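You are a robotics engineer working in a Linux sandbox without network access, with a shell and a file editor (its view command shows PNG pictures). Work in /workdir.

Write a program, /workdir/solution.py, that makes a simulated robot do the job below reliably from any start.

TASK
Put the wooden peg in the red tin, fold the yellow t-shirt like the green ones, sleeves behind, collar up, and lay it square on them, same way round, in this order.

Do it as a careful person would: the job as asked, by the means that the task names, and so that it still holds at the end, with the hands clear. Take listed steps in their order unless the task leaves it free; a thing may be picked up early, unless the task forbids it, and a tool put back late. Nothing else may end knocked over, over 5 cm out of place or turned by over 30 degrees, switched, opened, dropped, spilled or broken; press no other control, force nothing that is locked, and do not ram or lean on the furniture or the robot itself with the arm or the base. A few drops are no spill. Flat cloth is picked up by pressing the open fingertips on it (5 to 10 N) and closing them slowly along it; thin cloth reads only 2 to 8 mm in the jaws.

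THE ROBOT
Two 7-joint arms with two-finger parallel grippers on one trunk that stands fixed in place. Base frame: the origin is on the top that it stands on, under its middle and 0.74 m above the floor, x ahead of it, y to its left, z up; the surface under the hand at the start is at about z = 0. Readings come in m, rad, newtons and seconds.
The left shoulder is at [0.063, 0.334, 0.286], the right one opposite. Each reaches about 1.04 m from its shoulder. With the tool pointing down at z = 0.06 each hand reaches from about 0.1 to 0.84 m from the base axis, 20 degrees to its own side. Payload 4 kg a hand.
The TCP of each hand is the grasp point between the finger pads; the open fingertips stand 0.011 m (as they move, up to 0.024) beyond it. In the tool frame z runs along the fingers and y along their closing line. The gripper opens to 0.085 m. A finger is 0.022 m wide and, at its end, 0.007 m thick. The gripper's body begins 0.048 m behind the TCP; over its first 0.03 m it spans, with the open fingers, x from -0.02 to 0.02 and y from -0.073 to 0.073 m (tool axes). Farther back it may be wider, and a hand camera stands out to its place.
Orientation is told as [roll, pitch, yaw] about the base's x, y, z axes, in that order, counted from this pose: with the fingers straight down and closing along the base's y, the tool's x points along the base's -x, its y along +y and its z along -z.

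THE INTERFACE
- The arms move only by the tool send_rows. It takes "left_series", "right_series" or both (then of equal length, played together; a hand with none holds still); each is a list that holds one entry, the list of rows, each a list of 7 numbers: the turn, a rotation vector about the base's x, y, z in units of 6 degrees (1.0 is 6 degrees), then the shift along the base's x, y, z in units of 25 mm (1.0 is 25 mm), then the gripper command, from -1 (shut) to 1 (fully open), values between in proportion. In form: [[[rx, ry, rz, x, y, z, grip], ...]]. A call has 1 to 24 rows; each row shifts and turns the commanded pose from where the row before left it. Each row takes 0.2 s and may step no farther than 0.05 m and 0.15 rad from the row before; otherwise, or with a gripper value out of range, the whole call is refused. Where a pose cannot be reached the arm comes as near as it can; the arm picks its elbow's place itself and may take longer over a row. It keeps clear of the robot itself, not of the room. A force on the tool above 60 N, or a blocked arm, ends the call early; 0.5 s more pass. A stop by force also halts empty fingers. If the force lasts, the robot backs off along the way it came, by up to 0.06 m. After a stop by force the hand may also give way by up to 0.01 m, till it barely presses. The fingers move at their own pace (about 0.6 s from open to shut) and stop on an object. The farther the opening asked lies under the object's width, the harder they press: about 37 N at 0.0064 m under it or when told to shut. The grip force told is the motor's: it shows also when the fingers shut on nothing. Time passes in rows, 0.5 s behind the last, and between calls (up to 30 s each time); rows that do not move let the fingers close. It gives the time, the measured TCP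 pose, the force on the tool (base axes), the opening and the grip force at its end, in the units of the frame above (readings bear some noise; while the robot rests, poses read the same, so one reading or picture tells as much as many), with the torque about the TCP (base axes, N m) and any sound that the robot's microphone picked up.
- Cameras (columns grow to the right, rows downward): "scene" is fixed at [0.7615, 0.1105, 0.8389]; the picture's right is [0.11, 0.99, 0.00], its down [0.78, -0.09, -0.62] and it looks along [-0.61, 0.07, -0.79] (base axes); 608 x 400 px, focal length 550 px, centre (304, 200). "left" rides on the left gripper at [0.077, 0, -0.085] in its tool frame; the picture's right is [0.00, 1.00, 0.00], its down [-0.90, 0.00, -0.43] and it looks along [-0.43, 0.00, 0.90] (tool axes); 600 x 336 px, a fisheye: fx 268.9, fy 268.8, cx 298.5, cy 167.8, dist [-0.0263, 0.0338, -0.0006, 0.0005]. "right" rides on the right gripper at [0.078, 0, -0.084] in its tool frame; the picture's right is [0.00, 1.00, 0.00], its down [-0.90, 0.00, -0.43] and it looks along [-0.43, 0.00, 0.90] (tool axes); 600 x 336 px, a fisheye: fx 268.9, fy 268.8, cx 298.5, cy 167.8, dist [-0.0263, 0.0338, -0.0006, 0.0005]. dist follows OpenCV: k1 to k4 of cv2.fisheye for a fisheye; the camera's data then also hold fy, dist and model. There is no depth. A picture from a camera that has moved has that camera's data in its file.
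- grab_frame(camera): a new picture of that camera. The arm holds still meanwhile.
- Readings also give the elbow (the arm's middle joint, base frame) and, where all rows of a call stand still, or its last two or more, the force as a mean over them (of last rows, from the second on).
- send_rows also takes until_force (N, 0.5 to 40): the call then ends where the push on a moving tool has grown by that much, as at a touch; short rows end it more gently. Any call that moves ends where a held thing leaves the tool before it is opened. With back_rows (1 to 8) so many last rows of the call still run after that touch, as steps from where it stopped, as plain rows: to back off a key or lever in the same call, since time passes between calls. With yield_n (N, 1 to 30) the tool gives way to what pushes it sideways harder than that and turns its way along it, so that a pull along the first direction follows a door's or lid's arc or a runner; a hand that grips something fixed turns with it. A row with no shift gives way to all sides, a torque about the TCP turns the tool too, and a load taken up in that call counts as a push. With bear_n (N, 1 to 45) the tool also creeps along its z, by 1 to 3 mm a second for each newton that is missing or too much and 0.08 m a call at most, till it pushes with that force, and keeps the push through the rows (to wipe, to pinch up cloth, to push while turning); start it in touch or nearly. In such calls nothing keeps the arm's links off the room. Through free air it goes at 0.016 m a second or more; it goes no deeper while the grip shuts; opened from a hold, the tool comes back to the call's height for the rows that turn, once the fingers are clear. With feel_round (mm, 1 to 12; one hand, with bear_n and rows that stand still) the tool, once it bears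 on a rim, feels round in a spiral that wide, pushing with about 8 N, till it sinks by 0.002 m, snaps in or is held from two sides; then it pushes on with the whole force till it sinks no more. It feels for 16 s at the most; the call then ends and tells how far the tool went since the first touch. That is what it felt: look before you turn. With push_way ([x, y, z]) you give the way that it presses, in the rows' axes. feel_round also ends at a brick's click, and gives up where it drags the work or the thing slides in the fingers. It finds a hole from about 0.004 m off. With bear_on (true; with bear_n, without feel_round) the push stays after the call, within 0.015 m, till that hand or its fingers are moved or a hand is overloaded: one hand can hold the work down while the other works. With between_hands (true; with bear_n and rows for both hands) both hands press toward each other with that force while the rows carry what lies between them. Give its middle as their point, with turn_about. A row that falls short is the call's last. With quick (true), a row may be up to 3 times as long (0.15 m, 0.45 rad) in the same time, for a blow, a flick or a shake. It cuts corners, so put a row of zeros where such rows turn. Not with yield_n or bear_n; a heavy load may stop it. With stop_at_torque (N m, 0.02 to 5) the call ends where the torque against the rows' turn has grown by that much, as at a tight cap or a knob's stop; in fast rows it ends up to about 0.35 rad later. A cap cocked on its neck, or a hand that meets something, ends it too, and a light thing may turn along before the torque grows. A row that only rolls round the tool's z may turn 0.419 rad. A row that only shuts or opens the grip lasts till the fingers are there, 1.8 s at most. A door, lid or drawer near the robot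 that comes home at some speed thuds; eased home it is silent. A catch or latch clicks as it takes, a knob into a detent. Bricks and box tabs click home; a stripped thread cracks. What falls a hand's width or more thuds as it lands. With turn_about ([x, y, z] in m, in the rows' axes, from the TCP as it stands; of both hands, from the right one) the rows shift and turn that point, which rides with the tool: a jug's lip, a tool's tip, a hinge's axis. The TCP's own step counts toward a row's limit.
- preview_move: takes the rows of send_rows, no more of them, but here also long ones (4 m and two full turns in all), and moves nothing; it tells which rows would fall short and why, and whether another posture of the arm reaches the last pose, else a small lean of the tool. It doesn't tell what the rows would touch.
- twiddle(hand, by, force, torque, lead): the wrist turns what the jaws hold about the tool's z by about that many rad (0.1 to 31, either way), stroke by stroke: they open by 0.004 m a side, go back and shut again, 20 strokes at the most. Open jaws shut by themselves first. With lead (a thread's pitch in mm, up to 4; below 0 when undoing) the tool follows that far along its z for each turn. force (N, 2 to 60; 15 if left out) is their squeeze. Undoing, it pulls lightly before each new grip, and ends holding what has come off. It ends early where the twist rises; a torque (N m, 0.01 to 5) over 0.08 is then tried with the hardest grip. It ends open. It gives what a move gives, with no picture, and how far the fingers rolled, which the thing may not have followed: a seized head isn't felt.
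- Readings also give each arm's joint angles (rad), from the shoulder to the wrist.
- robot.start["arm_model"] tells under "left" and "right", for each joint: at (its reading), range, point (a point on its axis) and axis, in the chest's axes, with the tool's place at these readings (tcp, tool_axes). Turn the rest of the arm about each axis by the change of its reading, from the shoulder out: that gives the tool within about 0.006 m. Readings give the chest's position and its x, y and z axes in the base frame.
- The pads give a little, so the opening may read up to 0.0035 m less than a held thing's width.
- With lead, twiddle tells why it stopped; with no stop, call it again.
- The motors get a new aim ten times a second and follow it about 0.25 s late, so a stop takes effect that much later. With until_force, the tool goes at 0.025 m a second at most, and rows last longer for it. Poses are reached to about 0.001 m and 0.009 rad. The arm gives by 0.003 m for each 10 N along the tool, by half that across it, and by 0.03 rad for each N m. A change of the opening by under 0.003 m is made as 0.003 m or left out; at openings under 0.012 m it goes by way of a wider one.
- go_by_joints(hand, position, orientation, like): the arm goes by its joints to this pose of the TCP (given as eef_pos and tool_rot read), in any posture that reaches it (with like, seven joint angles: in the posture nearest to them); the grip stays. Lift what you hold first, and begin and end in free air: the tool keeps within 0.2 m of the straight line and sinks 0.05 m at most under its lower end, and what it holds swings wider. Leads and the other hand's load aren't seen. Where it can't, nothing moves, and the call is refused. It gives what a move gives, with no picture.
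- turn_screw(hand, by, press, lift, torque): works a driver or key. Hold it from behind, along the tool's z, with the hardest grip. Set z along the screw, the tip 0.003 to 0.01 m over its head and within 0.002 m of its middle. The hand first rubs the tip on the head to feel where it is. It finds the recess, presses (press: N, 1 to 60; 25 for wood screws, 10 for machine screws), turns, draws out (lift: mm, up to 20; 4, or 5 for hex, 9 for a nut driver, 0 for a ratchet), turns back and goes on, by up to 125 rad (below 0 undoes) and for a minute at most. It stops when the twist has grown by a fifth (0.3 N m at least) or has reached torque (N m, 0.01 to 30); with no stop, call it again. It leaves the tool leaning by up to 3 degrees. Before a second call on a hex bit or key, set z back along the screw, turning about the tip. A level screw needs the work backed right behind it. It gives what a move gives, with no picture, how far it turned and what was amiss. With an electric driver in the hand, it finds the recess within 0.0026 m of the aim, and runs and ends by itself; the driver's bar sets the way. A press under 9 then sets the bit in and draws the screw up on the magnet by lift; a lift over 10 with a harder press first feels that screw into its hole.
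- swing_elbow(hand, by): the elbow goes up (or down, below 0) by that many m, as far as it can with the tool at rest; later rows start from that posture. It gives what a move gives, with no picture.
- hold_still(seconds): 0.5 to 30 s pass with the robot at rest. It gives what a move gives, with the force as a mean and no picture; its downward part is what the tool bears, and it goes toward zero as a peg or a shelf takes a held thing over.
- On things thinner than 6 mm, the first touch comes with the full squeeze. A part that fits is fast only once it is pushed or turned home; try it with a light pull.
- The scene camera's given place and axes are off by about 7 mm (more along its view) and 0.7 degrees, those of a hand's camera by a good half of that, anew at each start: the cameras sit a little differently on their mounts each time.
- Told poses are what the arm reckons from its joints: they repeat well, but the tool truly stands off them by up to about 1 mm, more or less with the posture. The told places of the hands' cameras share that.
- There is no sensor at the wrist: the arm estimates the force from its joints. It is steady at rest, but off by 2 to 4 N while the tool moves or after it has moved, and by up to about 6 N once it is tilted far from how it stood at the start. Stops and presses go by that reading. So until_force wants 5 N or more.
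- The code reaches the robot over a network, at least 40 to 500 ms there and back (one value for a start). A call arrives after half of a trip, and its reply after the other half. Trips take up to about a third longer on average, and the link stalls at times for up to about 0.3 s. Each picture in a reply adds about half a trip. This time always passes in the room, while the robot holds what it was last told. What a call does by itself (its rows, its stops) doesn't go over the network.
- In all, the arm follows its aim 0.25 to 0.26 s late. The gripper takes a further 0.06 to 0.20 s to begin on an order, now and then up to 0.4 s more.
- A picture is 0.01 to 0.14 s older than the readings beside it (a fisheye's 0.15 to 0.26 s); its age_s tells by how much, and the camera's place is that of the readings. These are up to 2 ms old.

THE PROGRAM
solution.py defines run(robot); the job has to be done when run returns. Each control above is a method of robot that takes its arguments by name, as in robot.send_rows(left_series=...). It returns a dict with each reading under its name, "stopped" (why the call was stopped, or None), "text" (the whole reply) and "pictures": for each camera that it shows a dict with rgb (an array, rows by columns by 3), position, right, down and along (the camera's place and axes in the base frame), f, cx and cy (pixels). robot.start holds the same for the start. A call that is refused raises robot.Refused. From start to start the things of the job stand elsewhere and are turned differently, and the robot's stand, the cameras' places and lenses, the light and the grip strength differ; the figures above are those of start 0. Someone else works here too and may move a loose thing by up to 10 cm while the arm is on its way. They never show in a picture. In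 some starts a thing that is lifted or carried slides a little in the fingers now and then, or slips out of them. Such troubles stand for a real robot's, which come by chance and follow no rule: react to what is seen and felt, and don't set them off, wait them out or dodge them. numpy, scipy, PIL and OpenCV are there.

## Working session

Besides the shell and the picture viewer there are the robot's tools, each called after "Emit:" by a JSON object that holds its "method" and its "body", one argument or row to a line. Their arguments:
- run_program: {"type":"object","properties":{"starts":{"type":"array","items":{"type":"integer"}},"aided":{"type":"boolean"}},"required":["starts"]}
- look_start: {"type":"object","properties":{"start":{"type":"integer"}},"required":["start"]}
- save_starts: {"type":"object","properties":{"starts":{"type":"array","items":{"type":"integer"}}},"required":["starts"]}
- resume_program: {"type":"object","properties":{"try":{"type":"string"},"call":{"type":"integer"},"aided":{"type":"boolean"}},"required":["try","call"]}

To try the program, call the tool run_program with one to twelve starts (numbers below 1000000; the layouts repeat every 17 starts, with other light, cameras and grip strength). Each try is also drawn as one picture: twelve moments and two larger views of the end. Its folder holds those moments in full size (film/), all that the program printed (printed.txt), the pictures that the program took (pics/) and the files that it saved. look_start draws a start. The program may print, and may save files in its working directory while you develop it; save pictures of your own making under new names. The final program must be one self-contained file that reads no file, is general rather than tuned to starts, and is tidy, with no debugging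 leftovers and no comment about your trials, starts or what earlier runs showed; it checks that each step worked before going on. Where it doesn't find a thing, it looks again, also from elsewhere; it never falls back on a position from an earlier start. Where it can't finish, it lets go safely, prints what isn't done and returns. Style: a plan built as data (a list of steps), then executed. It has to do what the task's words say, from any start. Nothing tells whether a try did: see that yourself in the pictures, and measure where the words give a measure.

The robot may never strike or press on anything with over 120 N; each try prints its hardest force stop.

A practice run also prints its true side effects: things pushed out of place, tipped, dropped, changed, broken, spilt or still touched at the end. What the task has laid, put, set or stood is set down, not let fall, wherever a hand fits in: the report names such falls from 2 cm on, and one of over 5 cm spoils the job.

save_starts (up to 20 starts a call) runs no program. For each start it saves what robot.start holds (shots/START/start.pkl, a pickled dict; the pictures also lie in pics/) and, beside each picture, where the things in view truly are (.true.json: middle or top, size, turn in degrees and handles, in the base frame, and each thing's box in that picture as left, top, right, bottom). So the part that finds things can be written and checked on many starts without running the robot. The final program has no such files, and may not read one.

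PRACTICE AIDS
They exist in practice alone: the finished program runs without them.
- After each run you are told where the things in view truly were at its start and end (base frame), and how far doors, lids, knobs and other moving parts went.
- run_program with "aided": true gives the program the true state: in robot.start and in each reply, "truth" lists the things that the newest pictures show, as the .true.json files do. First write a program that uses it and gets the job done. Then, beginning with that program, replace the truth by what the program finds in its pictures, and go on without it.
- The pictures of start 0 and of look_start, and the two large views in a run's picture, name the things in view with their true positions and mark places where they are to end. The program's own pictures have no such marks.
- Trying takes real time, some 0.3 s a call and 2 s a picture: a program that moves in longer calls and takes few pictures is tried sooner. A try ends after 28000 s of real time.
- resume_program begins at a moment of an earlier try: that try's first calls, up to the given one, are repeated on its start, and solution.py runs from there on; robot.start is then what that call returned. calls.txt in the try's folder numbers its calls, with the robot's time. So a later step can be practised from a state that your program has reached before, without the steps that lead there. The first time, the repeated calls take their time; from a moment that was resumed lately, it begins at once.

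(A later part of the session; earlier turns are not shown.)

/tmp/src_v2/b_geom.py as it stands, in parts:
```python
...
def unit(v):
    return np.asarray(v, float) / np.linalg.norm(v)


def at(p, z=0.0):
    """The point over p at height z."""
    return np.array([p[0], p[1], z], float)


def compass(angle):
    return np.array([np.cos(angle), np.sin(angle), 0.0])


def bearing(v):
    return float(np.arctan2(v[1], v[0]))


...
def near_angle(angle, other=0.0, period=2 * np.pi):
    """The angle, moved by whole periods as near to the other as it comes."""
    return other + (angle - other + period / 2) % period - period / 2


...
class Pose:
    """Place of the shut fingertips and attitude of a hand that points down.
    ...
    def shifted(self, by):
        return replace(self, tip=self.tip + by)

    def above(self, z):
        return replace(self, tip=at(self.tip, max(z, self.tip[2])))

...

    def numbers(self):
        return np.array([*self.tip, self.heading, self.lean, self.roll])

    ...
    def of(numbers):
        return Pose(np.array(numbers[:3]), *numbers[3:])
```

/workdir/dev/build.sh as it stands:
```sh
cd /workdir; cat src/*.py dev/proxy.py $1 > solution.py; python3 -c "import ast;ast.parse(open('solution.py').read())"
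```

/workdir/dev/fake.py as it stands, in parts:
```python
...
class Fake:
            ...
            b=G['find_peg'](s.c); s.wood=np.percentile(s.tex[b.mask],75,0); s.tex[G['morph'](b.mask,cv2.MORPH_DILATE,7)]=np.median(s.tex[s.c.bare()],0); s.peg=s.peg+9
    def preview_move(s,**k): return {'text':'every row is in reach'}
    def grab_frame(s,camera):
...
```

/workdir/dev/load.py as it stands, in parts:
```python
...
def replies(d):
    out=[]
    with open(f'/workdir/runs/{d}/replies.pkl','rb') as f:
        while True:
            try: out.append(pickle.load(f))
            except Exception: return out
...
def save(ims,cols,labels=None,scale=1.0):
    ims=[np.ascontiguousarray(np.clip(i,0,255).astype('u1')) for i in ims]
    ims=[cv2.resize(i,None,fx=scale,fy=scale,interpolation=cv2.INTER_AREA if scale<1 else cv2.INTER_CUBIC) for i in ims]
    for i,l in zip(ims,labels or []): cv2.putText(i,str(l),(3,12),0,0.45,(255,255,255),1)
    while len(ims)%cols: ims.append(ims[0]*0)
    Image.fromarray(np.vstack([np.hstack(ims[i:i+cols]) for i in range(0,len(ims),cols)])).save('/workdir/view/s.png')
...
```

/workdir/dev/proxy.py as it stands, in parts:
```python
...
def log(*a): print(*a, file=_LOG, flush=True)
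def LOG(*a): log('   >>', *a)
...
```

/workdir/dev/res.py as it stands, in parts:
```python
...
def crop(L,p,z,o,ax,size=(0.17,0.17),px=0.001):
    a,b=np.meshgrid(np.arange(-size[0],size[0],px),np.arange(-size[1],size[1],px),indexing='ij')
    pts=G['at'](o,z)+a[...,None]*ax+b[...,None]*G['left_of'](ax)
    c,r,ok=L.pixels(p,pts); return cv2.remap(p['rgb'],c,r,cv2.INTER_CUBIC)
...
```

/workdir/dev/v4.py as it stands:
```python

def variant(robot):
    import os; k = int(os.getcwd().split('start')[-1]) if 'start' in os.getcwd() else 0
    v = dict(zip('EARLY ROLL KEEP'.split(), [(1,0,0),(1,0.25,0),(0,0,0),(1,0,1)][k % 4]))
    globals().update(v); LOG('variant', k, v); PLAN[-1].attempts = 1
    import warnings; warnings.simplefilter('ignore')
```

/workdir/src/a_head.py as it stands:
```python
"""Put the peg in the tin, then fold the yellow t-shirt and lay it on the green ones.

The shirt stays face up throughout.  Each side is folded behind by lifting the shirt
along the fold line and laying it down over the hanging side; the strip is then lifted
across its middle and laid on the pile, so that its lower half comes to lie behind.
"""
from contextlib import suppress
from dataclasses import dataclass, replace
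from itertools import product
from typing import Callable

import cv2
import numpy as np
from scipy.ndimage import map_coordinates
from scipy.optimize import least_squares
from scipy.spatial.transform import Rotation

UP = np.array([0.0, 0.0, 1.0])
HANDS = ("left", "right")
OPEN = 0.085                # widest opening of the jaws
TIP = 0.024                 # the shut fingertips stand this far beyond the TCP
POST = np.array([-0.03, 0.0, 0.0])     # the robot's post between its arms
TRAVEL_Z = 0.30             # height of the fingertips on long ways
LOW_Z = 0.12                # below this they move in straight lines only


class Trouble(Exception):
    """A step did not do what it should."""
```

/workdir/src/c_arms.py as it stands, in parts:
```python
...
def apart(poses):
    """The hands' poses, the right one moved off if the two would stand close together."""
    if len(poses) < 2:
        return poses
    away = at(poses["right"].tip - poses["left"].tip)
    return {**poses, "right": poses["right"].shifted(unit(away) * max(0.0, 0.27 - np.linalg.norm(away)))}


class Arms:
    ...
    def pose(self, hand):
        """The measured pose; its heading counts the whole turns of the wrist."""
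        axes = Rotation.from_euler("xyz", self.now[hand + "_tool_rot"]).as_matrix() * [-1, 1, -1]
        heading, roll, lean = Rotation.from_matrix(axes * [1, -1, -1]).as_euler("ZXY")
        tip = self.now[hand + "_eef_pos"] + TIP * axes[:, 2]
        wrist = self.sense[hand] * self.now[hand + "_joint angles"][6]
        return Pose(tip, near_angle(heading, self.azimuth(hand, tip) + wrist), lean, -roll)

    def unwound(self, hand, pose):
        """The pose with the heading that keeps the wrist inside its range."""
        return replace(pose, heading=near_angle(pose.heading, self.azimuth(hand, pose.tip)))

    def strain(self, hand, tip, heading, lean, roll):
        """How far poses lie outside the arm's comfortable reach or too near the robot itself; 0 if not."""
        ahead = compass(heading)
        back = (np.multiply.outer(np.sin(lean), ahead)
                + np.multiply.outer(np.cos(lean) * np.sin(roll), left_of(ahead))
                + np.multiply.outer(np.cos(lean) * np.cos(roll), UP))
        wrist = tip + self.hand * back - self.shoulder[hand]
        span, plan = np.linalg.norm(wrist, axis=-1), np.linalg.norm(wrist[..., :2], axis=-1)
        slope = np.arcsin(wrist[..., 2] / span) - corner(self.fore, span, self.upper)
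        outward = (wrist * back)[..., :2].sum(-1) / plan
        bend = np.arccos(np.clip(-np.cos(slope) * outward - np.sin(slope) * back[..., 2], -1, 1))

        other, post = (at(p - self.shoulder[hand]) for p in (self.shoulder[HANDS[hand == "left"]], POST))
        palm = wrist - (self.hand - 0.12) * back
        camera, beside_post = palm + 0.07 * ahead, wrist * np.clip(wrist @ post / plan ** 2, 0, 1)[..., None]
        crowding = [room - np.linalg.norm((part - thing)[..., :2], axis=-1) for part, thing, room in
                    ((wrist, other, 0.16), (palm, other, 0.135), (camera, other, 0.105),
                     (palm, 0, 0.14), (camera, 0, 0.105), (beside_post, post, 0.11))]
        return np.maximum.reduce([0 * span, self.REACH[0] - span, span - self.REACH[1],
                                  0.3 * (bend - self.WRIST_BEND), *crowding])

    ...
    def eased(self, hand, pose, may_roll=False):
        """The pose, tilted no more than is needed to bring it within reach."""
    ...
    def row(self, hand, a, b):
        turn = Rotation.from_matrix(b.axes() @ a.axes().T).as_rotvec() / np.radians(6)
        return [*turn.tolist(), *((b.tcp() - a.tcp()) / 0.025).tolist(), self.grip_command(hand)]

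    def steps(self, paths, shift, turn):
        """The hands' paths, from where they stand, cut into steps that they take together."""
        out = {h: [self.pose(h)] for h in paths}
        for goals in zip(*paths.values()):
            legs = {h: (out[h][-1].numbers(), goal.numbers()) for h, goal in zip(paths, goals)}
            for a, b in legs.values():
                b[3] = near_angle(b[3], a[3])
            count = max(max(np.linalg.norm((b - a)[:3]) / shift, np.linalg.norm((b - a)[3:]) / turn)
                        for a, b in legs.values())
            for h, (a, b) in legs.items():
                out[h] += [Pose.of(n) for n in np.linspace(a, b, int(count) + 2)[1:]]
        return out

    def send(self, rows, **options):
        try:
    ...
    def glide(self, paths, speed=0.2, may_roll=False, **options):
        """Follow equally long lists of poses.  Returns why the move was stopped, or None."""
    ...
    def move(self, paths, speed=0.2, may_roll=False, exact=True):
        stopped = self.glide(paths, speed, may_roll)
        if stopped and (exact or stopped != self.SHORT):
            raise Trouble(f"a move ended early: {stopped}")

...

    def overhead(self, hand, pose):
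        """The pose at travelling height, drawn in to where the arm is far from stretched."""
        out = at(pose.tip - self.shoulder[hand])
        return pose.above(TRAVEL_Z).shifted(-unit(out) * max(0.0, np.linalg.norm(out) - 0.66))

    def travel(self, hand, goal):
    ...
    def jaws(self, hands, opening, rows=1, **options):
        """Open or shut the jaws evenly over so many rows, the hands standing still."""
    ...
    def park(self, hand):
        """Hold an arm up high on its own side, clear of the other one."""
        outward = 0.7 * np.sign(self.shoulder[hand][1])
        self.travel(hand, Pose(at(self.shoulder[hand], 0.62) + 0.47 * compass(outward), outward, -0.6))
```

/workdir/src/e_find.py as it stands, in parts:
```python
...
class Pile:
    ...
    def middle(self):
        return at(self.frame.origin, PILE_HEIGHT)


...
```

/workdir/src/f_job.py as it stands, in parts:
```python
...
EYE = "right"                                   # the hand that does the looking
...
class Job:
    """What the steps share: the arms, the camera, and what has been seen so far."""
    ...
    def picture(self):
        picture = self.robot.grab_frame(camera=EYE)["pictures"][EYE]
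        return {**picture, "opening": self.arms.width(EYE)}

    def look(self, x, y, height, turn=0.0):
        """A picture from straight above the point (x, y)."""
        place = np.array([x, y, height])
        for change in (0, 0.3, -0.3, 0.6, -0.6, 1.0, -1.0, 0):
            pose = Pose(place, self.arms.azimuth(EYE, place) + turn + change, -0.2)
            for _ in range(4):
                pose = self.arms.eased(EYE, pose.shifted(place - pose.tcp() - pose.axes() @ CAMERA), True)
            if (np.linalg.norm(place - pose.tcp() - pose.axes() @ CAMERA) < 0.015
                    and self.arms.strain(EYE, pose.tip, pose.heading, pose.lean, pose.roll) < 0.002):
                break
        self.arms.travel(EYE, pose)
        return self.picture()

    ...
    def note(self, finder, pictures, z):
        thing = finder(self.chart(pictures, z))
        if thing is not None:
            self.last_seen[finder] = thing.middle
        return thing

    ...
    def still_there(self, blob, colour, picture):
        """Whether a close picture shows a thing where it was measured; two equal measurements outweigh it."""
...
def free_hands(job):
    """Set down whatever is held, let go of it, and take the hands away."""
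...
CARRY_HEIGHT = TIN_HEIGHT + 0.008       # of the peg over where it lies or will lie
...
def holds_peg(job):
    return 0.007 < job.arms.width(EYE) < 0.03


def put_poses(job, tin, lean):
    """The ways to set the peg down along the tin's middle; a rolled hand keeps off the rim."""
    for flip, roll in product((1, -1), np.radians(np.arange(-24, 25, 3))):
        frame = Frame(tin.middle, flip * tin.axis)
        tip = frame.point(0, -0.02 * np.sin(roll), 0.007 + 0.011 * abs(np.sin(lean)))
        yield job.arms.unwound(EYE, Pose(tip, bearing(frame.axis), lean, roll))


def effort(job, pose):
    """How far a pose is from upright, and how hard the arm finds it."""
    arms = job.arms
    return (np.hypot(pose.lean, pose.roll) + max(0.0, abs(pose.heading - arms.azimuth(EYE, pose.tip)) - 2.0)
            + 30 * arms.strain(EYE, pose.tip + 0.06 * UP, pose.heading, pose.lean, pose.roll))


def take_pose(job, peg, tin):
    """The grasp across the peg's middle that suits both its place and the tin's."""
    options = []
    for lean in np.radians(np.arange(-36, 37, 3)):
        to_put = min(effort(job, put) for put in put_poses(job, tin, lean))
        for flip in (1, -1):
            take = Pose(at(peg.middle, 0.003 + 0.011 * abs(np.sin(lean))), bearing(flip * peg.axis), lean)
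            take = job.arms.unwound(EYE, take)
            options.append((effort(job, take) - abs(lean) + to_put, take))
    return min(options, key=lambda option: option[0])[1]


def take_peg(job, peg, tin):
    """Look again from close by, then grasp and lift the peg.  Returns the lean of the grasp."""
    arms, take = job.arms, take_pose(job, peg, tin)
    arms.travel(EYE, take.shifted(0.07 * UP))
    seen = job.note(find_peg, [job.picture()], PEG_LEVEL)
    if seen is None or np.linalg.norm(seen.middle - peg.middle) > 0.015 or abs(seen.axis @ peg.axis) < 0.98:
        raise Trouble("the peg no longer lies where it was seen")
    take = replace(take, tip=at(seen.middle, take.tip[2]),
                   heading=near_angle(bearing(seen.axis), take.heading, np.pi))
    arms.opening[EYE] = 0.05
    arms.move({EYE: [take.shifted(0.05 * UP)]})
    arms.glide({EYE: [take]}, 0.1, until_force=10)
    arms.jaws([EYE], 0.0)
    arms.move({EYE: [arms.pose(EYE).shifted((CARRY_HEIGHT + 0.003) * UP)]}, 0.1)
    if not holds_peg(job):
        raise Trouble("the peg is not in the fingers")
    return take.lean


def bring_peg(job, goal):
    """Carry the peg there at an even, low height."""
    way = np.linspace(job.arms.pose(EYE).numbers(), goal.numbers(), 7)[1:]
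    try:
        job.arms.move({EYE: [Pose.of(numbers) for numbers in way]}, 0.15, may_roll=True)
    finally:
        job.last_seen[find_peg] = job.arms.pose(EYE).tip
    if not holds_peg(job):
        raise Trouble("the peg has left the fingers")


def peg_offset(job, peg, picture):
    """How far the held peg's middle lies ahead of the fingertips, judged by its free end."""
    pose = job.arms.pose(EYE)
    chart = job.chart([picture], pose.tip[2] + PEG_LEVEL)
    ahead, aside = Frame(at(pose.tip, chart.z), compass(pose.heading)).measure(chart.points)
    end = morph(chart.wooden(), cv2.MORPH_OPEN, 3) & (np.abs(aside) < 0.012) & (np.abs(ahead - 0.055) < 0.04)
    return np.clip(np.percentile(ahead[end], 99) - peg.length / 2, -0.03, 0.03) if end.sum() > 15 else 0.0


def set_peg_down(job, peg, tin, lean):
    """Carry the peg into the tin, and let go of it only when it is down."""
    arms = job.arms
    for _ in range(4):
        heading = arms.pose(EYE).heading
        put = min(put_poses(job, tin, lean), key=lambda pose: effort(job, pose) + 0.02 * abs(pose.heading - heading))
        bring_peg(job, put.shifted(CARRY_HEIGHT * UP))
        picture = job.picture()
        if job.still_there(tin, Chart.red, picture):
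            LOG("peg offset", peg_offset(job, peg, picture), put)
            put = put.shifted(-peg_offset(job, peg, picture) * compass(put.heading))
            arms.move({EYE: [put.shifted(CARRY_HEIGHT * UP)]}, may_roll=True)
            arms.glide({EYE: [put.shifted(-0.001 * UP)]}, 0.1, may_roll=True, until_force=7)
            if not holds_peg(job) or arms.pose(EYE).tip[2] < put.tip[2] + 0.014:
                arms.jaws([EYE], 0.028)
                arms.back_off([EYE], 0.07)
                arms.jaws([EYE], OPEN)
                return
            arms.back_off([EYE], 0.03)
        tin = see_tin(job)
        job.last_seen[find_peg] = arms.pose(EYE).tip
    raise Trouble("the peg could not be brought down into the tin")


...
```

```bash
cd /workdir && grep -l preview_move runs/*/log.txt | head -3; python3 - <<'E'
import sys; sys.path.insert(0,'dev')
from load import *
import subprocess
fs=subprocess.getoutput('grep -l preview_move runs/*/log.txt').split()
seen=set()
for f in fs[:14]:
    try: R=replies(f.split('/')[1])
    except Exception as e: continue
    for n,k,L in R:
        if n=='preview_move' and isinstance(L,dict):
            t=L['text'][:40]
            if t not in seen: seen.add(t); print({a:(str(b)[:400]) for a,b in L.items()})
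E
cat runs/014_start115/calls.txt | sed -n 20,34p | cut -c1-120; grep -n "moved\|peg \[" runs/014_start109/log.txt | cut -c1-200 | head -4
```

```text
runs/006_start17/log.txt
runs/006_start18/log.txt
runs/006_start19/log.txt
{'stopped': 'None', 'text': 'every row is in reach', 'every row is in reach': '', 'truth': "[{'name': 'wooden peg', 'centre': [0.297, 0.252, 0.008], 'size': [0.105, 0.016, 0.016], 'yaw': -31.0, 'tilt': 1, 'foot_top_z': [-0.001, 0.017]}, {'name': 'tin', 'top': [0.368, 0.364, 0.004], 'size': [0.079, 0.134], 'yaw': 47.0}, {'name': 'yellow gardening t-shirt', 'centre': [0.229, -0.096, 0.011], 'corners': [[0.492, -0.066, 0.004], [0.204, 0.131, 0.002], [0.034, -0.13, 0.005], [0.224, -0.319, 0.", 'pictures': '{}'}
20 62.2 s go_by_joints
21 62.5 s grab_frame
22 64.5 s send_rows
23 64.8 s grab_frame
24 66.5 s send_rows
25 69.3 s send_rows
26 70.7 s send_rows
27 72.0 s send_rows
28 73.4 s send_rows
29 75.4 s send_rows
30 76.9 s send_rows
31 79.2 s go_by_joints
32 80.9 s go_by_joints
33 81.2 s grab_frame
34 83.6 s send_rows
24:   >> tin [0.3647 0.3472 0.04  ] 2.403777709505741 0.1435303640681629 0.08917845979262473 peg [0.2469 0.268  0.012 ] 2.441699972541821 0.10618895688036645
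47:   >> tin [0.3643 0.3472 0.04  ] 2.408777295353083 0.1435232235922948 0.08866812467266619 peg [0.2863 0.1844 0.012 ] 2.321725842985769 0.10688207438260706
71:   >> tin [0.3642 0.3472 0.04  ] 2.4037781725507075 0.14379937570641962 0.0887748232709629 peg [0.3625 0.3486 0.012 ] 2.411693541206821 0.1072751700701423
```

```bash
cd /workdir && python3 - <<'E'
s=open('src/c_arms.py').read()
s=s.replace('''    def overhead(self, hand, pose):
        """The pose at travelling height, drawn in to where the arm is far from stretched."""
        out = at(pose.tip - self.shoulder[hand])
        return pose.above(TRAVEL_Z).shifted(-unit(out) * max(0.0, np.linalg.norm(out) - 0.66))
''','''    def open_way(self, hand, ways):
        """The first of the ways that the robot's preview finds in reach; if there is none, the very first."""
        for way in ways:
            poses = [self.pose(hand)] + [self.eased(hand, pose, may_roll=True) for pose in way]
            rows = [self.row(hand, a, b) for a, b in zip(poses, poses[1:])]
            with suppress(self.robot.Refused):
                if "every row is in reach" in self.robot.preview_move(**{hand + "_series": [rows]})["text"]:
                    return way
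        return ways[0]

    def aloof(self, hand, pose, room=0.2):
        """The pose, moved off if it is near the other arm's column."""
        return pose.kept_from(self.shoulder[OTHER[hand]], room)

    def overhead(self, hand, pose):
        """The pose at travelling height, drawn in to where the arm is far from stretched."""
        out = at(pose.tip - self.shoulder[hand])
        return self.aloof(hand, pose.above(TRAVEL_Z).shifted(-unit(out) * max(0.0, np.linalg.norm(out) - 0.66)))
''')
s=s.replace('self.shoulder[HANDS[hand == "left"]]','self.shoulder[OTHER[hand]]')
s=s.replace('''    if len(poses) < 2:
        return poses
    away = at(poses["right"].tip - poses["left"].tip)
    return {**poses, "right": poses["right"].shifted(unit(away) * max(0.0, 0.27 - np.linalg.norm(away)))}
''','''    if len(poses) < 2:
        return poses
    return {**poses, "right": poses["right"].kept_from(poses["left"].tip, 0.27)}
''')
open('src/c_arms.py','w').write(s)
s=open('src/a_head.py').read()
s=s.replace('HANDS = ("left", "right")\n','HANDS = ("left", "right")\nOTHER = {"left": "right", "right": "left"}\n')
open('src/a_head.py','w').write(s)
s=open('src/b_geom.py').read()
s=s.replace('''    def numbers(self):''','''    def kept_from(self, point, room):
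        """The pose, moved level away from the point till it has that much room."""
        away = at(self.tip - point)
        return self.shifted(unit(away) * max(0.0, room - np.linalg.norm(away)))

    def way_to(self, goal, count=6):
        return [Pose.of(numbers) for numbers in np.linspace(self.numbers(), goal.numbers(), count + 1)[1:]]

    def numbers(self):''')
open('src/b_geom.py','w').write(s)
s=open('src/c_arms.py').read()
old=s[s.index("            legs = {h: (out[h][-1].numbers()"):s.index("        return out\n\n    def send")]
new='''            legs = {h: (out[h][-1], replace(goal, heading=near_angle(goal.heading, out[h][-1].heading)))
                    for h, goal in zip(paths, goals)}
            changes = [b.numbers() - a.numbers() for a, b in legs.values()]
            count = max(max(np.linalg.norm(c[:3]) / shift, np.linalg.norm(c[3:]) / turn) for c in changes)
            for h, (a, b) in legs.items():
                out[h] += a.way_to(b, int(count) + 1)
'''
s=s.replace(old,new); open('src/c_arms.py','w').write(s)

s=open('src/f_job.py').read()
s=s.replace('''        place = np.array([x, y, height])
''','''        place = self.arms.aloof(EYE, Pose(np.array([x, y, height]), 0.0), 0.16).tip
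''')
a=s.index("def take_pose(job"); b=s.index("    seen = job.note(find_peg, [job.picture()]")
s=s[:a]+'''def ways_to_peg(job, peg, tin):
    """Ways to grasps across the peg's middle; first come those that best suit its place and the tin's."""
    arms, options = job.arms, []
    here = arms.pose(EYE)
    for lean in np.radians(np.arange(-36, 37, 6)):
        to_put = min(effort(job, put) for put in put_poses(job, tin, lean))
        for flip, roll in product((1, -1), (0.0, 0.22, -0.22)):
            tip = at(peg.middle, 0.003 + 0.011 * abs(np.sin(lean)) + 0.02 * abs(roll))
            take = arms.unwound(EYE, Pose(tip, bearing(flip * peg.axis), lean, roll))
            ready = take.shifted(0.07 * UP)
            beside = arms.aloof(EYE, ready)
            options.append((effort(job, take) - abs(lean) + abs(roll) + to_put,
                            here.way_to(beside.above(0.18), 3) + [beside, ready, take]))
    return [way for _, way in sorted(options, key=lambda option: option[0])]


def take_peg(job, peg, tin):
    """Look again from close by, then grasp and lift the peg.  Returns the lean of the grasp."""
    arms = job.arms
    *way, take = arms.open_way(EYE, ways_to_peg(job, peg, tin))
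    arms.move({EYE: way}, may_roll=True)
'''+s[b:]
s=s.replace('''    arms.move({EYE: [take.shifted(0.05 * UP)]})
    arms.glide({EYE: [take]}, 0.1, until_force=10)
    arms.jaws([EYE], 0.0)
    arms.move({EYE: [arms.pose(EYE).shifted((CARRY_HEIGHT + 0.003) * UP)]}, 0.1)
''','''    arms.move({EYE: [take.shifted(0.05 * UP)]}, may_roll=True)
    arms.glide({EYE: [take]}, 0.1, may_roll=True, until_force=10)
    arms.jaws([EYE], 0.0)
    arms.move({EYE: [arms.pose(EYE).shifted((CARRY_HEIGHT + 0.003) * UP)]}, 0.1, may_roll=True)
''')
a=s.index("def bring_peg(job"); b=s.index("def peg_offset")
s=s[:a]+'''def bring_peg(job, tin, lean):
    """Carry the peg over the tin at an even, low height.  Returns the pose to set it down in."""
    arms = job.arms
    start = arms.aloof(EYE, arms.pose(EYE))
    puts = sorted(put_poses(job, tin, lean), key=lambda put: effort(job, put) + 0.02 * abs(put.heading - start.heading))
    *way, put = arms.open_way(EYE, [[start, *start.way_to(put.shifted(CARRY_HEIGHT * UP)), put] for put in puts])
    try:
        arms.move({EYE: way}, 0.15, may_roll=True)
    finally:
        job.last_seen[find_peg] = arms.pose(EYE).tip
    if not holds_peg(job):
        raise Trouble("the peg has left the fingers")
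    return put


'''+s[b:]
a=s.index("        heading = arms.pose(EYE).heading\n        put = min("); b=s.index("        picture = job.picture()\n        if job.still_there(tin")
s=s[:a]+"        put = bring_peg(job, tin, lean)\n"+s[b:]
open('src/f_job.py','w').write(s)
E
sh dev/build.sh dev/v4.py; python3 dev/fake.py 17 2>&1 | tail -n 5; sed -n 20,40p /tmp/fk/log.txt | cut -c1-150
```

```text
Done: the peg is in the tin and the t-shirt lies folded on the pile.
18 GBJ swing<travel<look t=2.2 real=11  r [0.273, 0.198, 0.242] like [1.2, 0.5, 0.0, 1.4, 0.0, 1.2, 0.0] got [1.2, 0.5, 0.0, 1.4, 0.0, 1.2, 0.0] w 0.0
19 grab_frame {'camera': 'right'} picture<look<locate
   >> tin [0.3695 0.3728 0.04  ] 2.399646244478172 0.14169066457577392 0.09623280343385203 peg [0.297 0.254 0.012] 2.6098683146613295 0.10451953612513
20 preview_move open_way<take_peg<put_peg_in_tin every row is in reach
21 take_peg<put_peg_in_tin<perform t=6.1 real=11  | r [0.299, 0.253, 0.098] w=0.085 g=0.0 Fz=0.0 j=[0.0, 0.0, 0.0, 0.0, 0.0, 0.0, 1.4]
22 grab_frame {'camera': 'right'} picture<take_peg<put_peg_in_tin
23 take_peg<put_peg_in_tin<perform t=7.0 real=11  | r [0.296, 0.254, 0.078] w=0.05 g=0.0 Fz=0.0 j=[0.0, 0.0, 0.0, 0.0, 0.0, 0.0, 1.4]
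24 take_peg<put_peg_in_tin<perform t=8.3 real=11  | r [0.296, 0.254, 0.028] w=0.05 g=0.0 Fz=0.0 j=[0.0, 0.0, 0.0, 0.0, 0.0, 0.0, 1.4]
25 jaws<take_peg<put_peg_in_tin t=9.2 real=11  | r [0.296, 0.254, 0.028] w=0.015 g=0.0 Fz=0.0 j=[0.0, 0.0, 0.0, 0.0, 0.0, 0.0, 1.4]
26 take_peg<put_peg_in_tin<perform t=10.5 real=11  | r [0.296, 0.254, 0.079] w=0.015 g=0.0 Fz=0.0 j=[0.0, 0.0, 0.0, 0.0, 0.0, 0.0, 1.4]
27 preview_move open_way<bring_peg<set_peg_down every row is in reach
28 bring_peg<set_peg_down<put_peg_in_tin t=12.6 real=11  | r [0.371, 0.371, 0.079] w=0.015 g=0.0 Fz=0.0 j=[0.0, 0.0, 0.0, 0.0, 0.0, 0.0, 1.3]
29 grab_frame {'camera': 'right'} picture<set_peg_down<put_peg_in_tin
   >> still_there 0.0 False
   >> peg offset 0.0 Pose(tip=array([0.3723, 0.3759, 0.0081]), heading=2.3996462444781725, lean=np.float64(-0.10471975511965978), roll=np.float64(0.20
30 set_peg_down<put_peg_in_tin<perform t=13.5 real=12  | r [0.371, 0.371, 0.079] w=0.015 g=0.0 Fz=0.0 j=[0.0, 0.0, 0.0, 0.0, 0.0, 0.0, 1.3]
31 set_peg_down<put_peg_in_tin<perform t=14.8 real=12  | r [0.371, 0.371, 0.03] w=0.015 g=0.0 Fz=0.0 j=[0.0, 0.0, 0.0, 0.0, 0.0, 0.0, 1.3]
32 jaws<set_peg_down<put_peg_in_tin t=15.7 real=12  | r [0.371, 0.371, 0.03] w=0.028 g=0.0 Fz=0.0 j=[0.0, 0.0, 0.0, 0.0, 0.0, 0.0, 1.3]
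33 back_off<set_peg_down<put_peg_in_tin t=17.0 real=12  | r [0.369, 0.364, 0.13] w=0.028 g=0.0 Fz=0.0 j=[0.0, 0.0, 0.0, 0.0, 0.0, 0.0, 1.3]
34 jaws<set_peg_down<put_peg_in_tin t=17.9 real=12  | r [0.369, 0.364, 0.13] w=0.085 g=0.0 Fz=0.0 j=[0.0, 0.0, 0.0, 0.0, 0.0, 0.0, 1.3]
35 travel<look<locate t=19.8 real=12  | r [0.326, 0.266, 0.323] w=0.085 g=0.0 Fz=0.0 j=[0.0, 0.0, 0.0, 0.0, 0.0, 0.0, 1.3]
```

```bash
cd /workdir && cat > dev/x3.py <<'E'

def _run(robot):
    import os; global CARRY_HEIGHT, holds_peg
    k = int(os.getcwd().split('start')[-1]) if 'start' in os.getcwd() else 0
    rng = np.random.default_rng(k); job = Job(robot); arms = job.arms; arms.park('left'); arms.jaws([EYE], OPEN)
    CARRY_HEIGHT = 0.075; holds_peg = lambda job: True; job.picture = lambda: None
    col = at(arms.shoulder['left']); B = k % 17 == 6
    class T: pass
    def ends_clear(m, axis, half, room):
        pts = m + np.outer(np.linspace(-half, half, 9), axis)
        return min(np.linalg.norm((pts - c)[:, :2], axis=1).min() for c in (col, POST)) > room
    for i in range(12):
        peg, tin = T(), T()
        while True:
            peg.middle = (np.array([0.161, 0.187, 0]) if B else np.array([rng.uniform(0.166, 0.25), rng.uniform(0.24, 0.29), 0])) + rng.uniform(0.05, 0.1) * compass(rng.uniform(0, 6.3)); peg.axis = compass(rng.uniform(0, 6.3))
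            if ends_clear(peg.middle, peg.axis, 0.052, 0.075) and (np.linalg.norm(peg.middle - col) < 0.14 or B or i % 4 == 3): break
        while True:
            tin.middle = (np.array([0.005, 0.218, 0]) if B else np.array([rng.uniform(0.33, 0.405), rng.uniform(0.335, 0.405), 0])) + (i % 2) * rng.uniform(0.05, 0.1) * compass(rng.uniform(0, 6.3)); tin.axis = compass(np.radians(-3 if B else rng.uniform(95, 155)))
            if ends_clear(tin.middle, tin.axis, 0.03, 0.1): break
        LOG('CASE', i, 'peg', peg.middle[:2], round(bearing(peg.axis), 2), 'd', round(np.linalg.norm(peg.middle - col), 3), 'tin', tin.middle[:2], round(bearing(tin.axis), 2))
        try:
            job.look(*peg.middle[:2], 0.34); n = robot._n
            *way, take = arms.open_way(EYE, ways_to_peg(job, peg, tin)); LOG('TAKE', robot._n - n, np.round(take.numbers()[3:], 2), np.round(arms.eased(EYE, take, True).numbers()[4:], 2))
            arms.move({EYE: way}, may_roll=True); n = robot._n
            put = bring_peg(job, tin, take.lean); LOG('PUT', robot._n - n - 1, np.round(put.numbers()[3:], 2), np.round(arms.eased(EYE, put, True).numbers()[4:], 2))
            if i % 2: job.look(*tin.middle[:2], 0.34)
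        except Trouble as t:
            LOG('TROUBLE', t)
            try: free_hands(job)
            except Trouble as t: LOG('TROUBLE2', t)
E
sh dev/build.sh dev/x3.py; python3 dev/fake.py 17 2>&1 | tail -n 5; grep ">>" /tmp/fk/log.txt | head -9 | cut -c1-150
```

```text
   >> CASE 0 peg [0.1596 0.2462] -0.39 d 0.134 tin [0.3912 0.3352] 2.42
   >> TAKE 1 [-0.39  0.1   0.  ] [0.1 0. ]
   >> PUT 1 [-0.72  0.1  -0.1 ] [ 0.1 -0.1]
   >> CASE 1 peg [0.1892 0.3517] 0.33 d 0.131 tin [0.3129 0.3221] 1.97
   >> TAKE 1 [0.33 0.1  0.  ] [ 0.1  -0.02]
   >> PUT 1 [1.97 0.1  0.1 ] [0.1 0.1]
   >> CASE 2 peg [0.1315 0.2334] 1.82 d 0.125 tin [0.361  0.3923] 2.04
   >> TAKE 1 [ 1.82 -0.42  0.  ] [-0.42  0.  ]
   >> PUT 1 [ 2.04 -0.42  0.  ] [-0.42  0.  ]
```

Emit:
{"method": "run_program", "body": {
  "starts": [116,117,125,142],
  "aided": true
}}

```text
start 116: the program ran to its end; ended at 230 s after 191 calls; force stops 0; side effects: none; picture: runs/015_start116/film.png
truly, at the start (base frame, m): wooden peg middle [0.26, 0.233, 0.008], turned 117.0 degrees; tin top [0.351, 0.301, 0.004], turned 14.0 degrees; yellow gardening t-shirt middle [0.216, -0.11, 0.011], its own corners (two of the hem, then the upper outer ends) [[0.476, -0.059, 0.004], [0.173, 0.114, 0.002], [0.137, -0.015, 0.001], [0.221, -0.279, 0.019]], the middle of its top edge [0.069, -0.199, 0.002], 62% lying open; leaflet middle [0.609, 0.579, 0.133], turned 45.0 degrees; red tin middle [0.351, 0.301, 0.02], turned 14.0 degrees; case roof middle [0.707, 0.368, 0.045], turned 45.0 degrees; folded green t-shirt middle [0.529, 0.109, 0.031], turned 46.0 degrees; folded green t-shirt middle [0.529, 0.104, 0.01], turned 44.0 degrees; pothos cutting middle [0.781, 0.237, 0.052], turned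 45.0 degrees
truly, at the end (base frame, m): wooden peg middle [0.26, 0.233, 0.008], turned 117.0 degrees; tin top [0.351, 0.301, 0.004], turned 14.0 degrees; yellow gardening t-shirt middle [0.216, -0.11, 0.011], its own corners (two of the hem, then the upper outer ends) [[0.476, -0.059, 0.004], [0.173, 0.114, 0.002], [0.137, -0.015, 0.001], [0.221, -0.279, 0.019]], the middle of its top edge [0.069, -0.199, 0.002], 62% lying open; red tin middle [0.351, 0.301, 0.02], turned 14.0 degrees; folded green t-shirt middle [0.529, 0.109, 0.031], turned 46.0 degrees; folded green t-shirt middle [0.529, 0.104, 0.01], turned 44.0 degrees

start 117: the program ran to its end; ended at 261 s after 259 calls; force stops 0; side effects: none; picture: runs/015_start117/film.png
truly, at the start (base frame, m): wooden peg middle [0.163, 0.245, 0.008], turned -58.0 degrees; tin top [0.411, 0.342, 0.004], turned 47.0 degrees; yellow gardening t-shirt middle [0.217, -0.1, 0.011], its own corners (two of the hem, then the upper outer ends) [[0.479, -0.133, 0.004], [0.246, 0.126, 0.002], [0.171, 0.015, 0.001], [0.17, -0.262, 0.019]], the middle of its top edge [0.049, -0.139, 0.002], 62% lying open; red tin middle [0.411, 0.342, 0.02], turned 47.0 degrees; folded green t-shirt middle [0.564, 0.137, 0.031], turned 50.0 degrees; folded green t-shirt middle [0.559, 0.133, 0.01], turned 47.0 degrees; leaflet middle [0.644, 0.615, 0.133], turned 45.0 degrees; case roof middle [0.742, 0.403, 0.045], turned 45.0 degrees
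truly, at the end (base frame, m): wooden peg middle [0.163, 0.245, 0.008], turned -58.0 degrees; tin top [0.411, 0.342, 0.004], turned 47.0 degrees; yellow gardening t-shirt middle [0.217, -0.1, 0.011], its own corners (two of the hem, then the upper outer ends) [[0.479, -0.133, 0.004], [0.246, 0.126, 0.002], [0.171, 0.015, 0.001], [0.17, -0.262, 0.019]], the middle of its top edge [0.049, -0.139, 0.002], 62% lying open; red tin middle [0.411, 0.342, 0.02], turned 47.0 degrees; leaflet middle [0.644, 0.615, 0.133], turned 45.0 degrees; case roof middle [0.742, 0.403, 0.045], turned 45.0 degrees; folded green t-shirt middle [0.564, 0.137, 0.031], turned 50.0 degrees; folded green t-shirt middle [0.559, 0.133, 0.01], turned 47.0 degrees

start 125: the program ran to its end; ended at 218 s after 105 calls; force stops 0; side effects: none; picture: runs/015_start125/film.png
truly, at the start (base frame, m): wooden peg middle [0.161, 0.187, 0.008], turned -120.0 degrees; tin top [0.005, 0.218, 0.004], turned 87.0 degrees; yellow gardening t-shirt middle [0.311, -0.14, 0.011], its own corners (two of the hem, then the upper outer ends) [[0.476, 0.067, 0.004], [0.133, 0.002, 0.002], [0.19, -0.12, 0.001], [0.426, -0.264, 0.019]], the middle of its top edge [0.258, -0.304, 0.002], 62% lying open; folded green t-shirt middle [0.351, 0.319, 0.031], turned 89.0 degrees; pothos cutting middle [0.435, 0.57, 0.052], turned 90.0 degrees; folded green t-shirt middle [0.353, 0.317, 0.01], turned 87.0 degrees; mint cutting middle [0.435, 0.68, 0.056], turned 90.0 degrees; case roof middle [0.29, 0.61, 0.045], turned 90.0 degrees
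truly, at the end (base frame, m): wooden peg middle [0.161, 0.187, 0.008], turned -120.0 degrees; tin top [0.005, 0.218, 0.004], turned 87.0 degrees; yellow gardening t-shirt middle [0.311, -0.14, 0.011], its own corners (two of the hem, then the upper outer ends) [[0.476, 0.067, 0.004], [0.133, 0.002, 0.002], [0.19, -0.12, 0.001], [0.426, -0.264, 0.019]], the middle of its top edge [0.258, -0.304, 0.002], 62% lying open; red tin middle [0.005, 0.218, 0.02], turned 87.0 degrees; folded green t-shirt middle [0.351, 0.319, 0.031], turned 89.0 degrees; folded green t-shirt middle [0.353, 0.317, 0.01], turned 87.0 degrees

start 142: the program ran to its end; ended at 223 s after 144 calls; force stops 0; side effects: none; picture: runs/015_start142/film.png
truly, at the start (base frame, m): wooden peg middle [0.161, 0.187, 0.008], turned -120.0 degrees; tin top [0.005, 0.218, 0.004], turned 87.0 degrees; yellow gardening t-shirt middle [0.311, -0.14, 0.011], its own corners (two of the hem, then the upper outer ends) [[0.476, 0.067, 0.004], [0.133, 0.002, 0.002], [0.19, -0.12, 0.001], [0.426, -0.264, 0.019]], the middle of its top edge [0.258, -0.304, 0.002], 62% lying open; folded green t-shirt middle [0.351, 0.319, 0.031], turned 89.0 degrees; folded green t-shirt middle [0.353, 0.317, 0.01], turned 87.0 degrees; pothos cutting middle [0.435, 0.57, 0.052], turned 90.0 degrees; case roof middle [0.29, 0.61, 0.045], turned 90.0 degrees; mint cutting middle [0.435, 0.68, 0.056], turned 90.0 degrees
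truly, at the end (base frame, m): wooden peg middle [0.161, 0.187, 0.008], turned -120.0 degrees; tin top [0.005, 0.218, 0.004], turned 87.0 degrees; yellow gardening t-shirt middle [0.311, -0.14, 0.011], its own corners (two of the hem, then the upper outer ends) [[0.476, 0.067, 0.004], [0.133, 0.002, 0.002], [0.19, -0.12, 0.001], [0.426, -0.264, 0.019]], the middle of its top edge [0.258, -0.304, 0.002], 62% lying open; red tin middle [0.005, 0.218, 0.02], turned 87.0 degrees; folded green t-shirt middle [0.351, 0.319, 0.031], turned 89.0 degrees; folded green t-shirt middle [0.353, 0.317, 0.01], turned 87.0 degrees
```

```bash
cd /workdir && for s in 116 117 125 142; do echo == $s; grep ">>" runs/015_start$s/log.txt | sed 's/   >> //; s/  */ /g; s/\([0-9]\.[0-9][0-9][0-9]\)[0-9]/\1/g' | tr '\n' ' ' | sed 's/CASE/\n/g' | cut -c1-200; echo; done
```

```text
== 116

 0 peg [0.126 0.234] 0.8 d 0.118 tin [0.387 0.381] 1.76 TAKE 2 [ 0.8 -0.21 -0.22] [-0.21 -0.22] PUT 1 [ 1.76 -0.21 0.16] [-0.21 0.16] 
 1 peg [0.131 0.217] 2.6 d 0.135 tin [0.434 0.389] 1.81 TAKE 1 [ 2.6 -0.31 0. ] [-0.31 0. ] PUT 1 [ 1.81 -0.31 0.16] [-0.31 0.16] 
 2 peg [0.185 0.268] 0.68 d 0.139 tin [0.369 0.363] 2.63 TAKE 1 [0.68 0.21 0. ] [0.21 0. ] PUT 1 [-0.51 0.21 -0.21] [ 0.21 -0.21] 
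 3 peg [0.149 0.202] 0.34 d 0.158 tin [0.360 0.463] 1.76 TAKE 1 [ 3.48 -0.42 0. ] [-0.42 0. ] PUT 1 [ 1.76 -0.42 0.21] [-0.42 0.21] 
 4 peg [0.130 0.258 ] 0.56 d 0.102 tin [0.349 0.379 ] 1.73 TAKE 11 [ 3.7 -0.63 0.22] [-0.63 0.22] PUT 1 [ 1.73 -0.63 0. ] [-0.63 0. ] 
 5 peg [0.113 0.225] 1.11 d 0.12 tin [0.351 0.258] 2.44 TAKE 1 [ 1.11 -0.21 0. ] [-0.24 -0.05] PUT 1 [ 2.44 -0.21 0. ] [-0.21 0. ] 
 6 peg [0.189 0.307] -2.58 d 0.128 tin [0.35 0.382] 1.67 TAKE 1 [ 0.56 -0.21 -0.22] [-0.19 -0.23] PUT 1 [ 1.67 -0.21 0.05] [-0.21 0.05] 
 7 peg [0.133 0.284] 1.33 d 0.086 tin [0.308 0.275] 2.62 TAKE 78 [ 1.33 -0.52 -0.22] [-0.52 -0.23] PUT 1 [ 2.62 -0.52 0. ] [-0.52 0. ] 
 8 peg [0.112 0.225] -1.64 d 0.12 tin [0.382 0.358] 2.53 TAKE 1 [ 1.5 -0.52 0. ] [-0.52 0. ] PUT 1 [ 2.53 -0.52 0.16] [-0.52 0.16] 
 9 peg [0.170 0.287] -1.91 d 0.117 tin [0.414 0.351 ] 2.28 TAKE 2 [ 1.23 -0.21 -0.22] [-0.21 -0.22] PUT 1 [ 2.28 -0.21 0.16] [-0.21 0.16] 
 10 peg [0.18 0.313] -1.0 d 0.119 tin [0.382 0.335] 2.55 TAKE 1 [ 2.14 -0.42 0. ] [-0.42 0. ] PUT 1 [ 2.55 -0.42 0.1 ] [-0.42 0.1 ] 
 11 peg [0.196 0.221] 2.41 d 0.174 tin [0.348 0.283] 1.81 TAKE 1 [2.41 0. 0. ] [-0.02 0. ] PUT 1 [1.81 0. 0. ] [0. 0.] 

== 117

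 0 peg [0.187 0.309] -3.05 d 0.127 tin [0.352 0.383] 2.24 TAKE 1 [0.09 0.1 0. ] [0.1 0. ] PUT 1 [-0.9 0.1 -0.21] [ 0.1 -0.21] 
 1 peg [0.171 0.283] 0.63 d 0.119 tin [0.399 0.258] 1.74 TAKE 1 [0.63 0.21 0. ] [ 0.21 -0.02] PUT 1 [1.74 0.21 0.21] [0.21 0.21] 
 2 peg [0.159 0.291] 1.22 d 0.105 tin [0.351 0.350] 2.52 TAKE 11 [ 1.22 -0.63 -0.22] [-0.63 -0.22] PUT 1 [ 2.52 -0.63 0.05] [-0.63 0.05] 
 3 peg [0.247 0.334] -2.79 d 0.184 tin [0.307 0.310] 2.03 TAKE 1 [0.35 0. 0. ] [0. 0.] PUT 1 [2.03 0. 0. ] [0. 0.] 
 4 peg [0.194 0.289] -0.39 d 0.138 tin [0.356 0.402] 1.68 TAKE 1 [ 2.76 -0.31 0. ] [-0.31 0. ] PUT 1 [ 1.68 -0.31 0. ] [-0.31 0. ] 
 5 peg [0.126 0.223] -3.11 d 0.128 tin [0.309 0.387] 1.73 TAKE 1 [ 3.17 -0.21 0. ] [-0.21 0. ] PUT 1 [ 1.73 -0.21 0. ] [-0.21 0. ] 
 6 peg [0.149 0.270] -1.62 d 0.107 tin [0.359 0.364] 2.06 TAKE 1 [ 1.52 -0.21 -0.22] [-0.21 -0.22] PUT 1 [ 2.06 -0.21 0.05] [-0.21 0.05] 
 7 peg [0.282 0.313] 0.91 d 0.22 tin [0.292 0.317] 1.99 TAKE 1 [0.91 0. 0. ] [0. 0.] PUT 1 [1.99 0. 0. ] [0. 0.] 
 8 peg [0.178 0.334] -1.11 d 0.115 tin [0.342 0.374] 1.72 TAKE 1 [ 2.03 -0.31 0. ] [-0.31 -0.02] PUT 1 [ 1.72 -0.31 0. ] [-0.31 0. ] 
 9 peg [0.115 0.248] -2.76 d 0.1 tin [0.294 0.393] 1.91 TAKE 78 [ 3.52 -0.31 0.22] [-0.31 0.23] PUT 1 [ 1.91 -0.31 0. ] [-0.31 0. ] 
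 10 peg [0.152 0.351] 1.87 d 0.091 tin [0.393 0.336 ] 2.3 TAKE 78 [ 1.87 -0.52 -0.22] [-0.52 -0.24] PUT 1 [ 2.3 -0.52 0. ] [-0.52 0. ] 
 11 peg [0.315 0.252] -1.55 d 0.265 tin [0.414 0.467] 2.11 TAKE 1 [ 1.59 -0.42 0. ] [-0.42 0. ] PUT 1 [ 2.11 -0.42 0.42] [-0.42 0.42] 

== 125

 0 peg [0.068 0.189] 2.46 d 0.145 tin [0.005 0.218] -0.05 TAKE 1 [ 2.46 -0.31 0. ] [-0.31 0. ] PUT 1 [ 3.09 -0.31 0.16] [-0.31 0.16] 
 1 peg [0.182 0.100] -0.8 d 0.263 tin [-0.002 0.137] -0.05 TAKE 1 [ 2.35 -0.31 0. ] [-0.31 0. ] PUT 1 [ 3.09 -0.31 0. ] [-0.31 0. ] 
 2 peg [0.176 0.127] 1.76 d 0.236 tin [0.005 0.218] -0.05 TAKE 1 [ 1.76 -0.31 0. ] [-0.31 0. ] PUT 1 [ 3.09 -0.31 0.16] [-0.31 0.16] 
 3 peg [0.134 0.144] -1.48 d 0.203 tin [-0.043 0.234] -0.05 TAKE 1 [ 1.66 -0.42 0. ] [-0.42 0. ] PUT 1 [ 3.09 -0.42 0.21] [-0.42 0.21] 
 4 peg [0.230 0.200] -1.3 d 0.215 tin [0.005 0.218] -0.05 TAKE 1 [ 1.84 -0.31 0. ] [-0.31 0. ] PUT 2 [ 3.09 -0.31 0.21] [-0.31 0.21] 
 5 peg [0.227 0.142] -1.27 d 0.252 tin [-0.048 0.151] -0.05 TAKE 1 [ 1.88 -0.42 0. ] [-0.42 0. ] PUT 1 [ 3.09 -0.42 0. ] [-0.42 0. ] 
 6 peg [0.071 0.189] -1.73 d 0.145 tin [0.005 0.218] -0.05 TAKE 1 [ 1.42 -0.31 -0.22] [-0.31 -0.22] PUT 1 [ 3.09 -0.31 0.16] [-0.31 0.16] 
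 7 peg [0.107 0.212] 1.98 d 0.129 tin [-0.019 0.168] -0.05 TAKE 1 [ 1.98 -0.42 0. ] [-0.42 0. ] PUT 1 [ 3.09 -0.42 0. ] [-0.42 0. ] 
 8 peg [0.180 0.137] -2.42 d 0.229 tin [0.005 0.218] -0.05 TAKE 1 [ 0.72 -0.31 0. ] [-0.31 0. ] PUT 3 [ 3.09 -0.31 0.21] [-0.31 0.21] 
 9 peg [0.257 0.164] 3.03 d 0.258 tin [0.018 0.124] -0.05 TAKE 1 [ 3.03 -0.21 0. ] [-0.21 0. ] PUT 1 [ 3.09 -0.21 0. ] [-0.21 0. ] 
 10 peg [0.252 0.189] 0.93 d 0.239 tin [0.005 0.218] -0.05 TAKE 1 [ 0.93 -0.31 0. ] [-0.31 0. ] PUT 3 [ 3.09 -0.31 0.21] [-0.31 0.21] 
 11 peg [0.189 0.105] -2.62 d 0.262 tin [0.065 0.179] -0.05 TAKE 1 [ 0.52 -0.1 0. ] [-0.1 0. ] PUT 2 [ 3.09 -0.1 0. ] [-0.1 0. ] 

== 142

 0 peg [0.200 0.219 ] -2.2 d 0.185 tin [0.005 0.218] -0.05 TAKE 1 [ 0.94 -0.31 0. ] [-0.31 0. ] PUT 2 [ 3.09 -0.31 0.21] [-0.31 0.21] 
 1 peg [0.173 0.281] 1.6 d 0.129 tin [-0.060 0.235] -0.05 TAKE 1 [ 1.6 -0.52 0. ] [-0.52 0. ] TROUBLE a move ended early: a hand fell short of its goal 
 2 peg [0.189 0.114] 1.41 d 0.256 tin [0.005 0.218] -0.05 TAKE 1 [ 1.41 -0.31 0. ] [-0.31 0. ] PUT 1 [ 3.09 -0.31 0.21] [-0.31 0.21] 
 3 peg [0.194 0.132] 0.46 d 0.244 tin [-0.041 0.180] -0.05 TAKE 1 [0.46 0.42 0. ] [0.42 0. ] PUT 1 [-0.05 0.42 0. ] [0.42 0. ] 
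 4 peg [0.200 0.108] 0.32 d 0.268 tin [0.005 0.218] -0.05 TAKE 1 [ 0.32 -0.31 0. ] [-0.31 0. ] PUT 2 [ 3.09 -0.31 0.21] [-0.31 0.21] 
 5 peg [0.135 0.099] -0.52 d 0.247 tin [-0.085 0.199 ] -0.05 TAKE 1 [ 2.62 -0.52 0. ] [-0.52 0. ] PUT 4 [ 3.09 -0.52 0.05] [-0.56 0.05] 
 6 peg [0.232 0.237 ] -0.98 d 0.201 tin [0.005 0.218] -0.05 TAKE 1 [ 2.17 -0.31 0. ] [-0.31 0. ] PUT 4 [ 3.09 -0.31 0.31] [-0.31 0.31] 
 7 peg [0.219 0.181] 0.97 d 0.223 tin [-0.056 0.143] -0.05 TAKE 1 [ 0.97 -0.52 0. ] [-0.52 0. ] PUT 1 [ 3.09 -0.52 0. ] [-0.52 0. ] 
 8 peg [0.217 0.207] -1.48 d 0.205 tin [0.005 0.218] -0.05 TAKE 1 [ 1.67 -0.31 0. ] [-0.31 0. ] PUT 1 [ 3.09 -0.31 0.21] [-0.31 0.21] 
 9 peg [0.188 0.269] 1.21 d 0.147 tin [-0.058 0.169] -0.05 TAKE 1 [ 1.21 -0.52 0. ] [-0.52 0. ] PUT 1 [ 3.09 -0.52 0. ] [-0.52 0. ] 
 10 peg [0.217 0.246] 0.67 d 0.183 tin [0.005 0.218] -0.05 TAKE 1 [ 0.67 -0.31 0. ] [-0.31 0. ] PUT 4 [ 3.09 -0.31 0.26] [-0.31 0.26] 
 11 peg [0.179 0.112] -2.5 d 0.253 tin [0.051 0.180] -0.05 TAKE 1 [ 0.64 -0.1 0. ] [-0.1 0. ] PUT 2 [ 3.09 -0.1 0. ] [-0.12 0. ] 
```

```bash
cd /workdir && ls runs/014_start104/film runs/014_start104/pics | tr '\n' ' ' | cut -c1-700; python3 - <<'E'
from PIL import Image
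import glob
im=Image.open('runs/014_start104/film.png'); print(im.size)
ims=[]
for s in (104,105,109,114):
    f=sorted(glob.glob(f'runs/014_start{s}/film/*.png'))[-1]; i=Image.open(f); print(f,i.size)
W,H=im.size
out=Image.new('RGB',(W,900))
for k,s in enumerate((104,114)):
    i=Image.open(f'runs/014_start{s}/film.png'); out.paste(i.crop((0,H-450,W,H)),(0,450*k))
out.save('view/s.png')
E
```

```text
runs/014_start104/film: 00_0s.png 01_32s.png 02_54s.png 03_66s.png 04_84s.png 05_103s.png 06_126s.png 07_151s.png 08_182s.png 09_211s.png 10_255s.png 11_296s.png  runs/014_start104/pics: 000_left.json 000_left.png 000_right.json 000_right.png 000_scene.json 000_scene.png 005_right.json 005_right.png 008_right.json 008_right.png 010_right.json 010_right.png 013_right.json 013_right.png 017_right.json 017_right.png 023_right.json 023_right.png 028_right.json 028_right.png 034_right.json 034_right.png 042_right.json 042_right.png 054_right.json 054_right.png 055_right.json 055_right.png 059_right.json 059_right.png 062_right.json 062_right.png 071_right.json 071_right.png 089_right.json 089_rig
(1280, 1000)
runs/014_start104/film/11_296s.png (640, 400)
runs/014_start105/film/11_291s.png (640, 400)
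runs/014_start109/film/11_317s.png (640, 400)
runs/014_start114/film/11_281s.png (640, 400)
```

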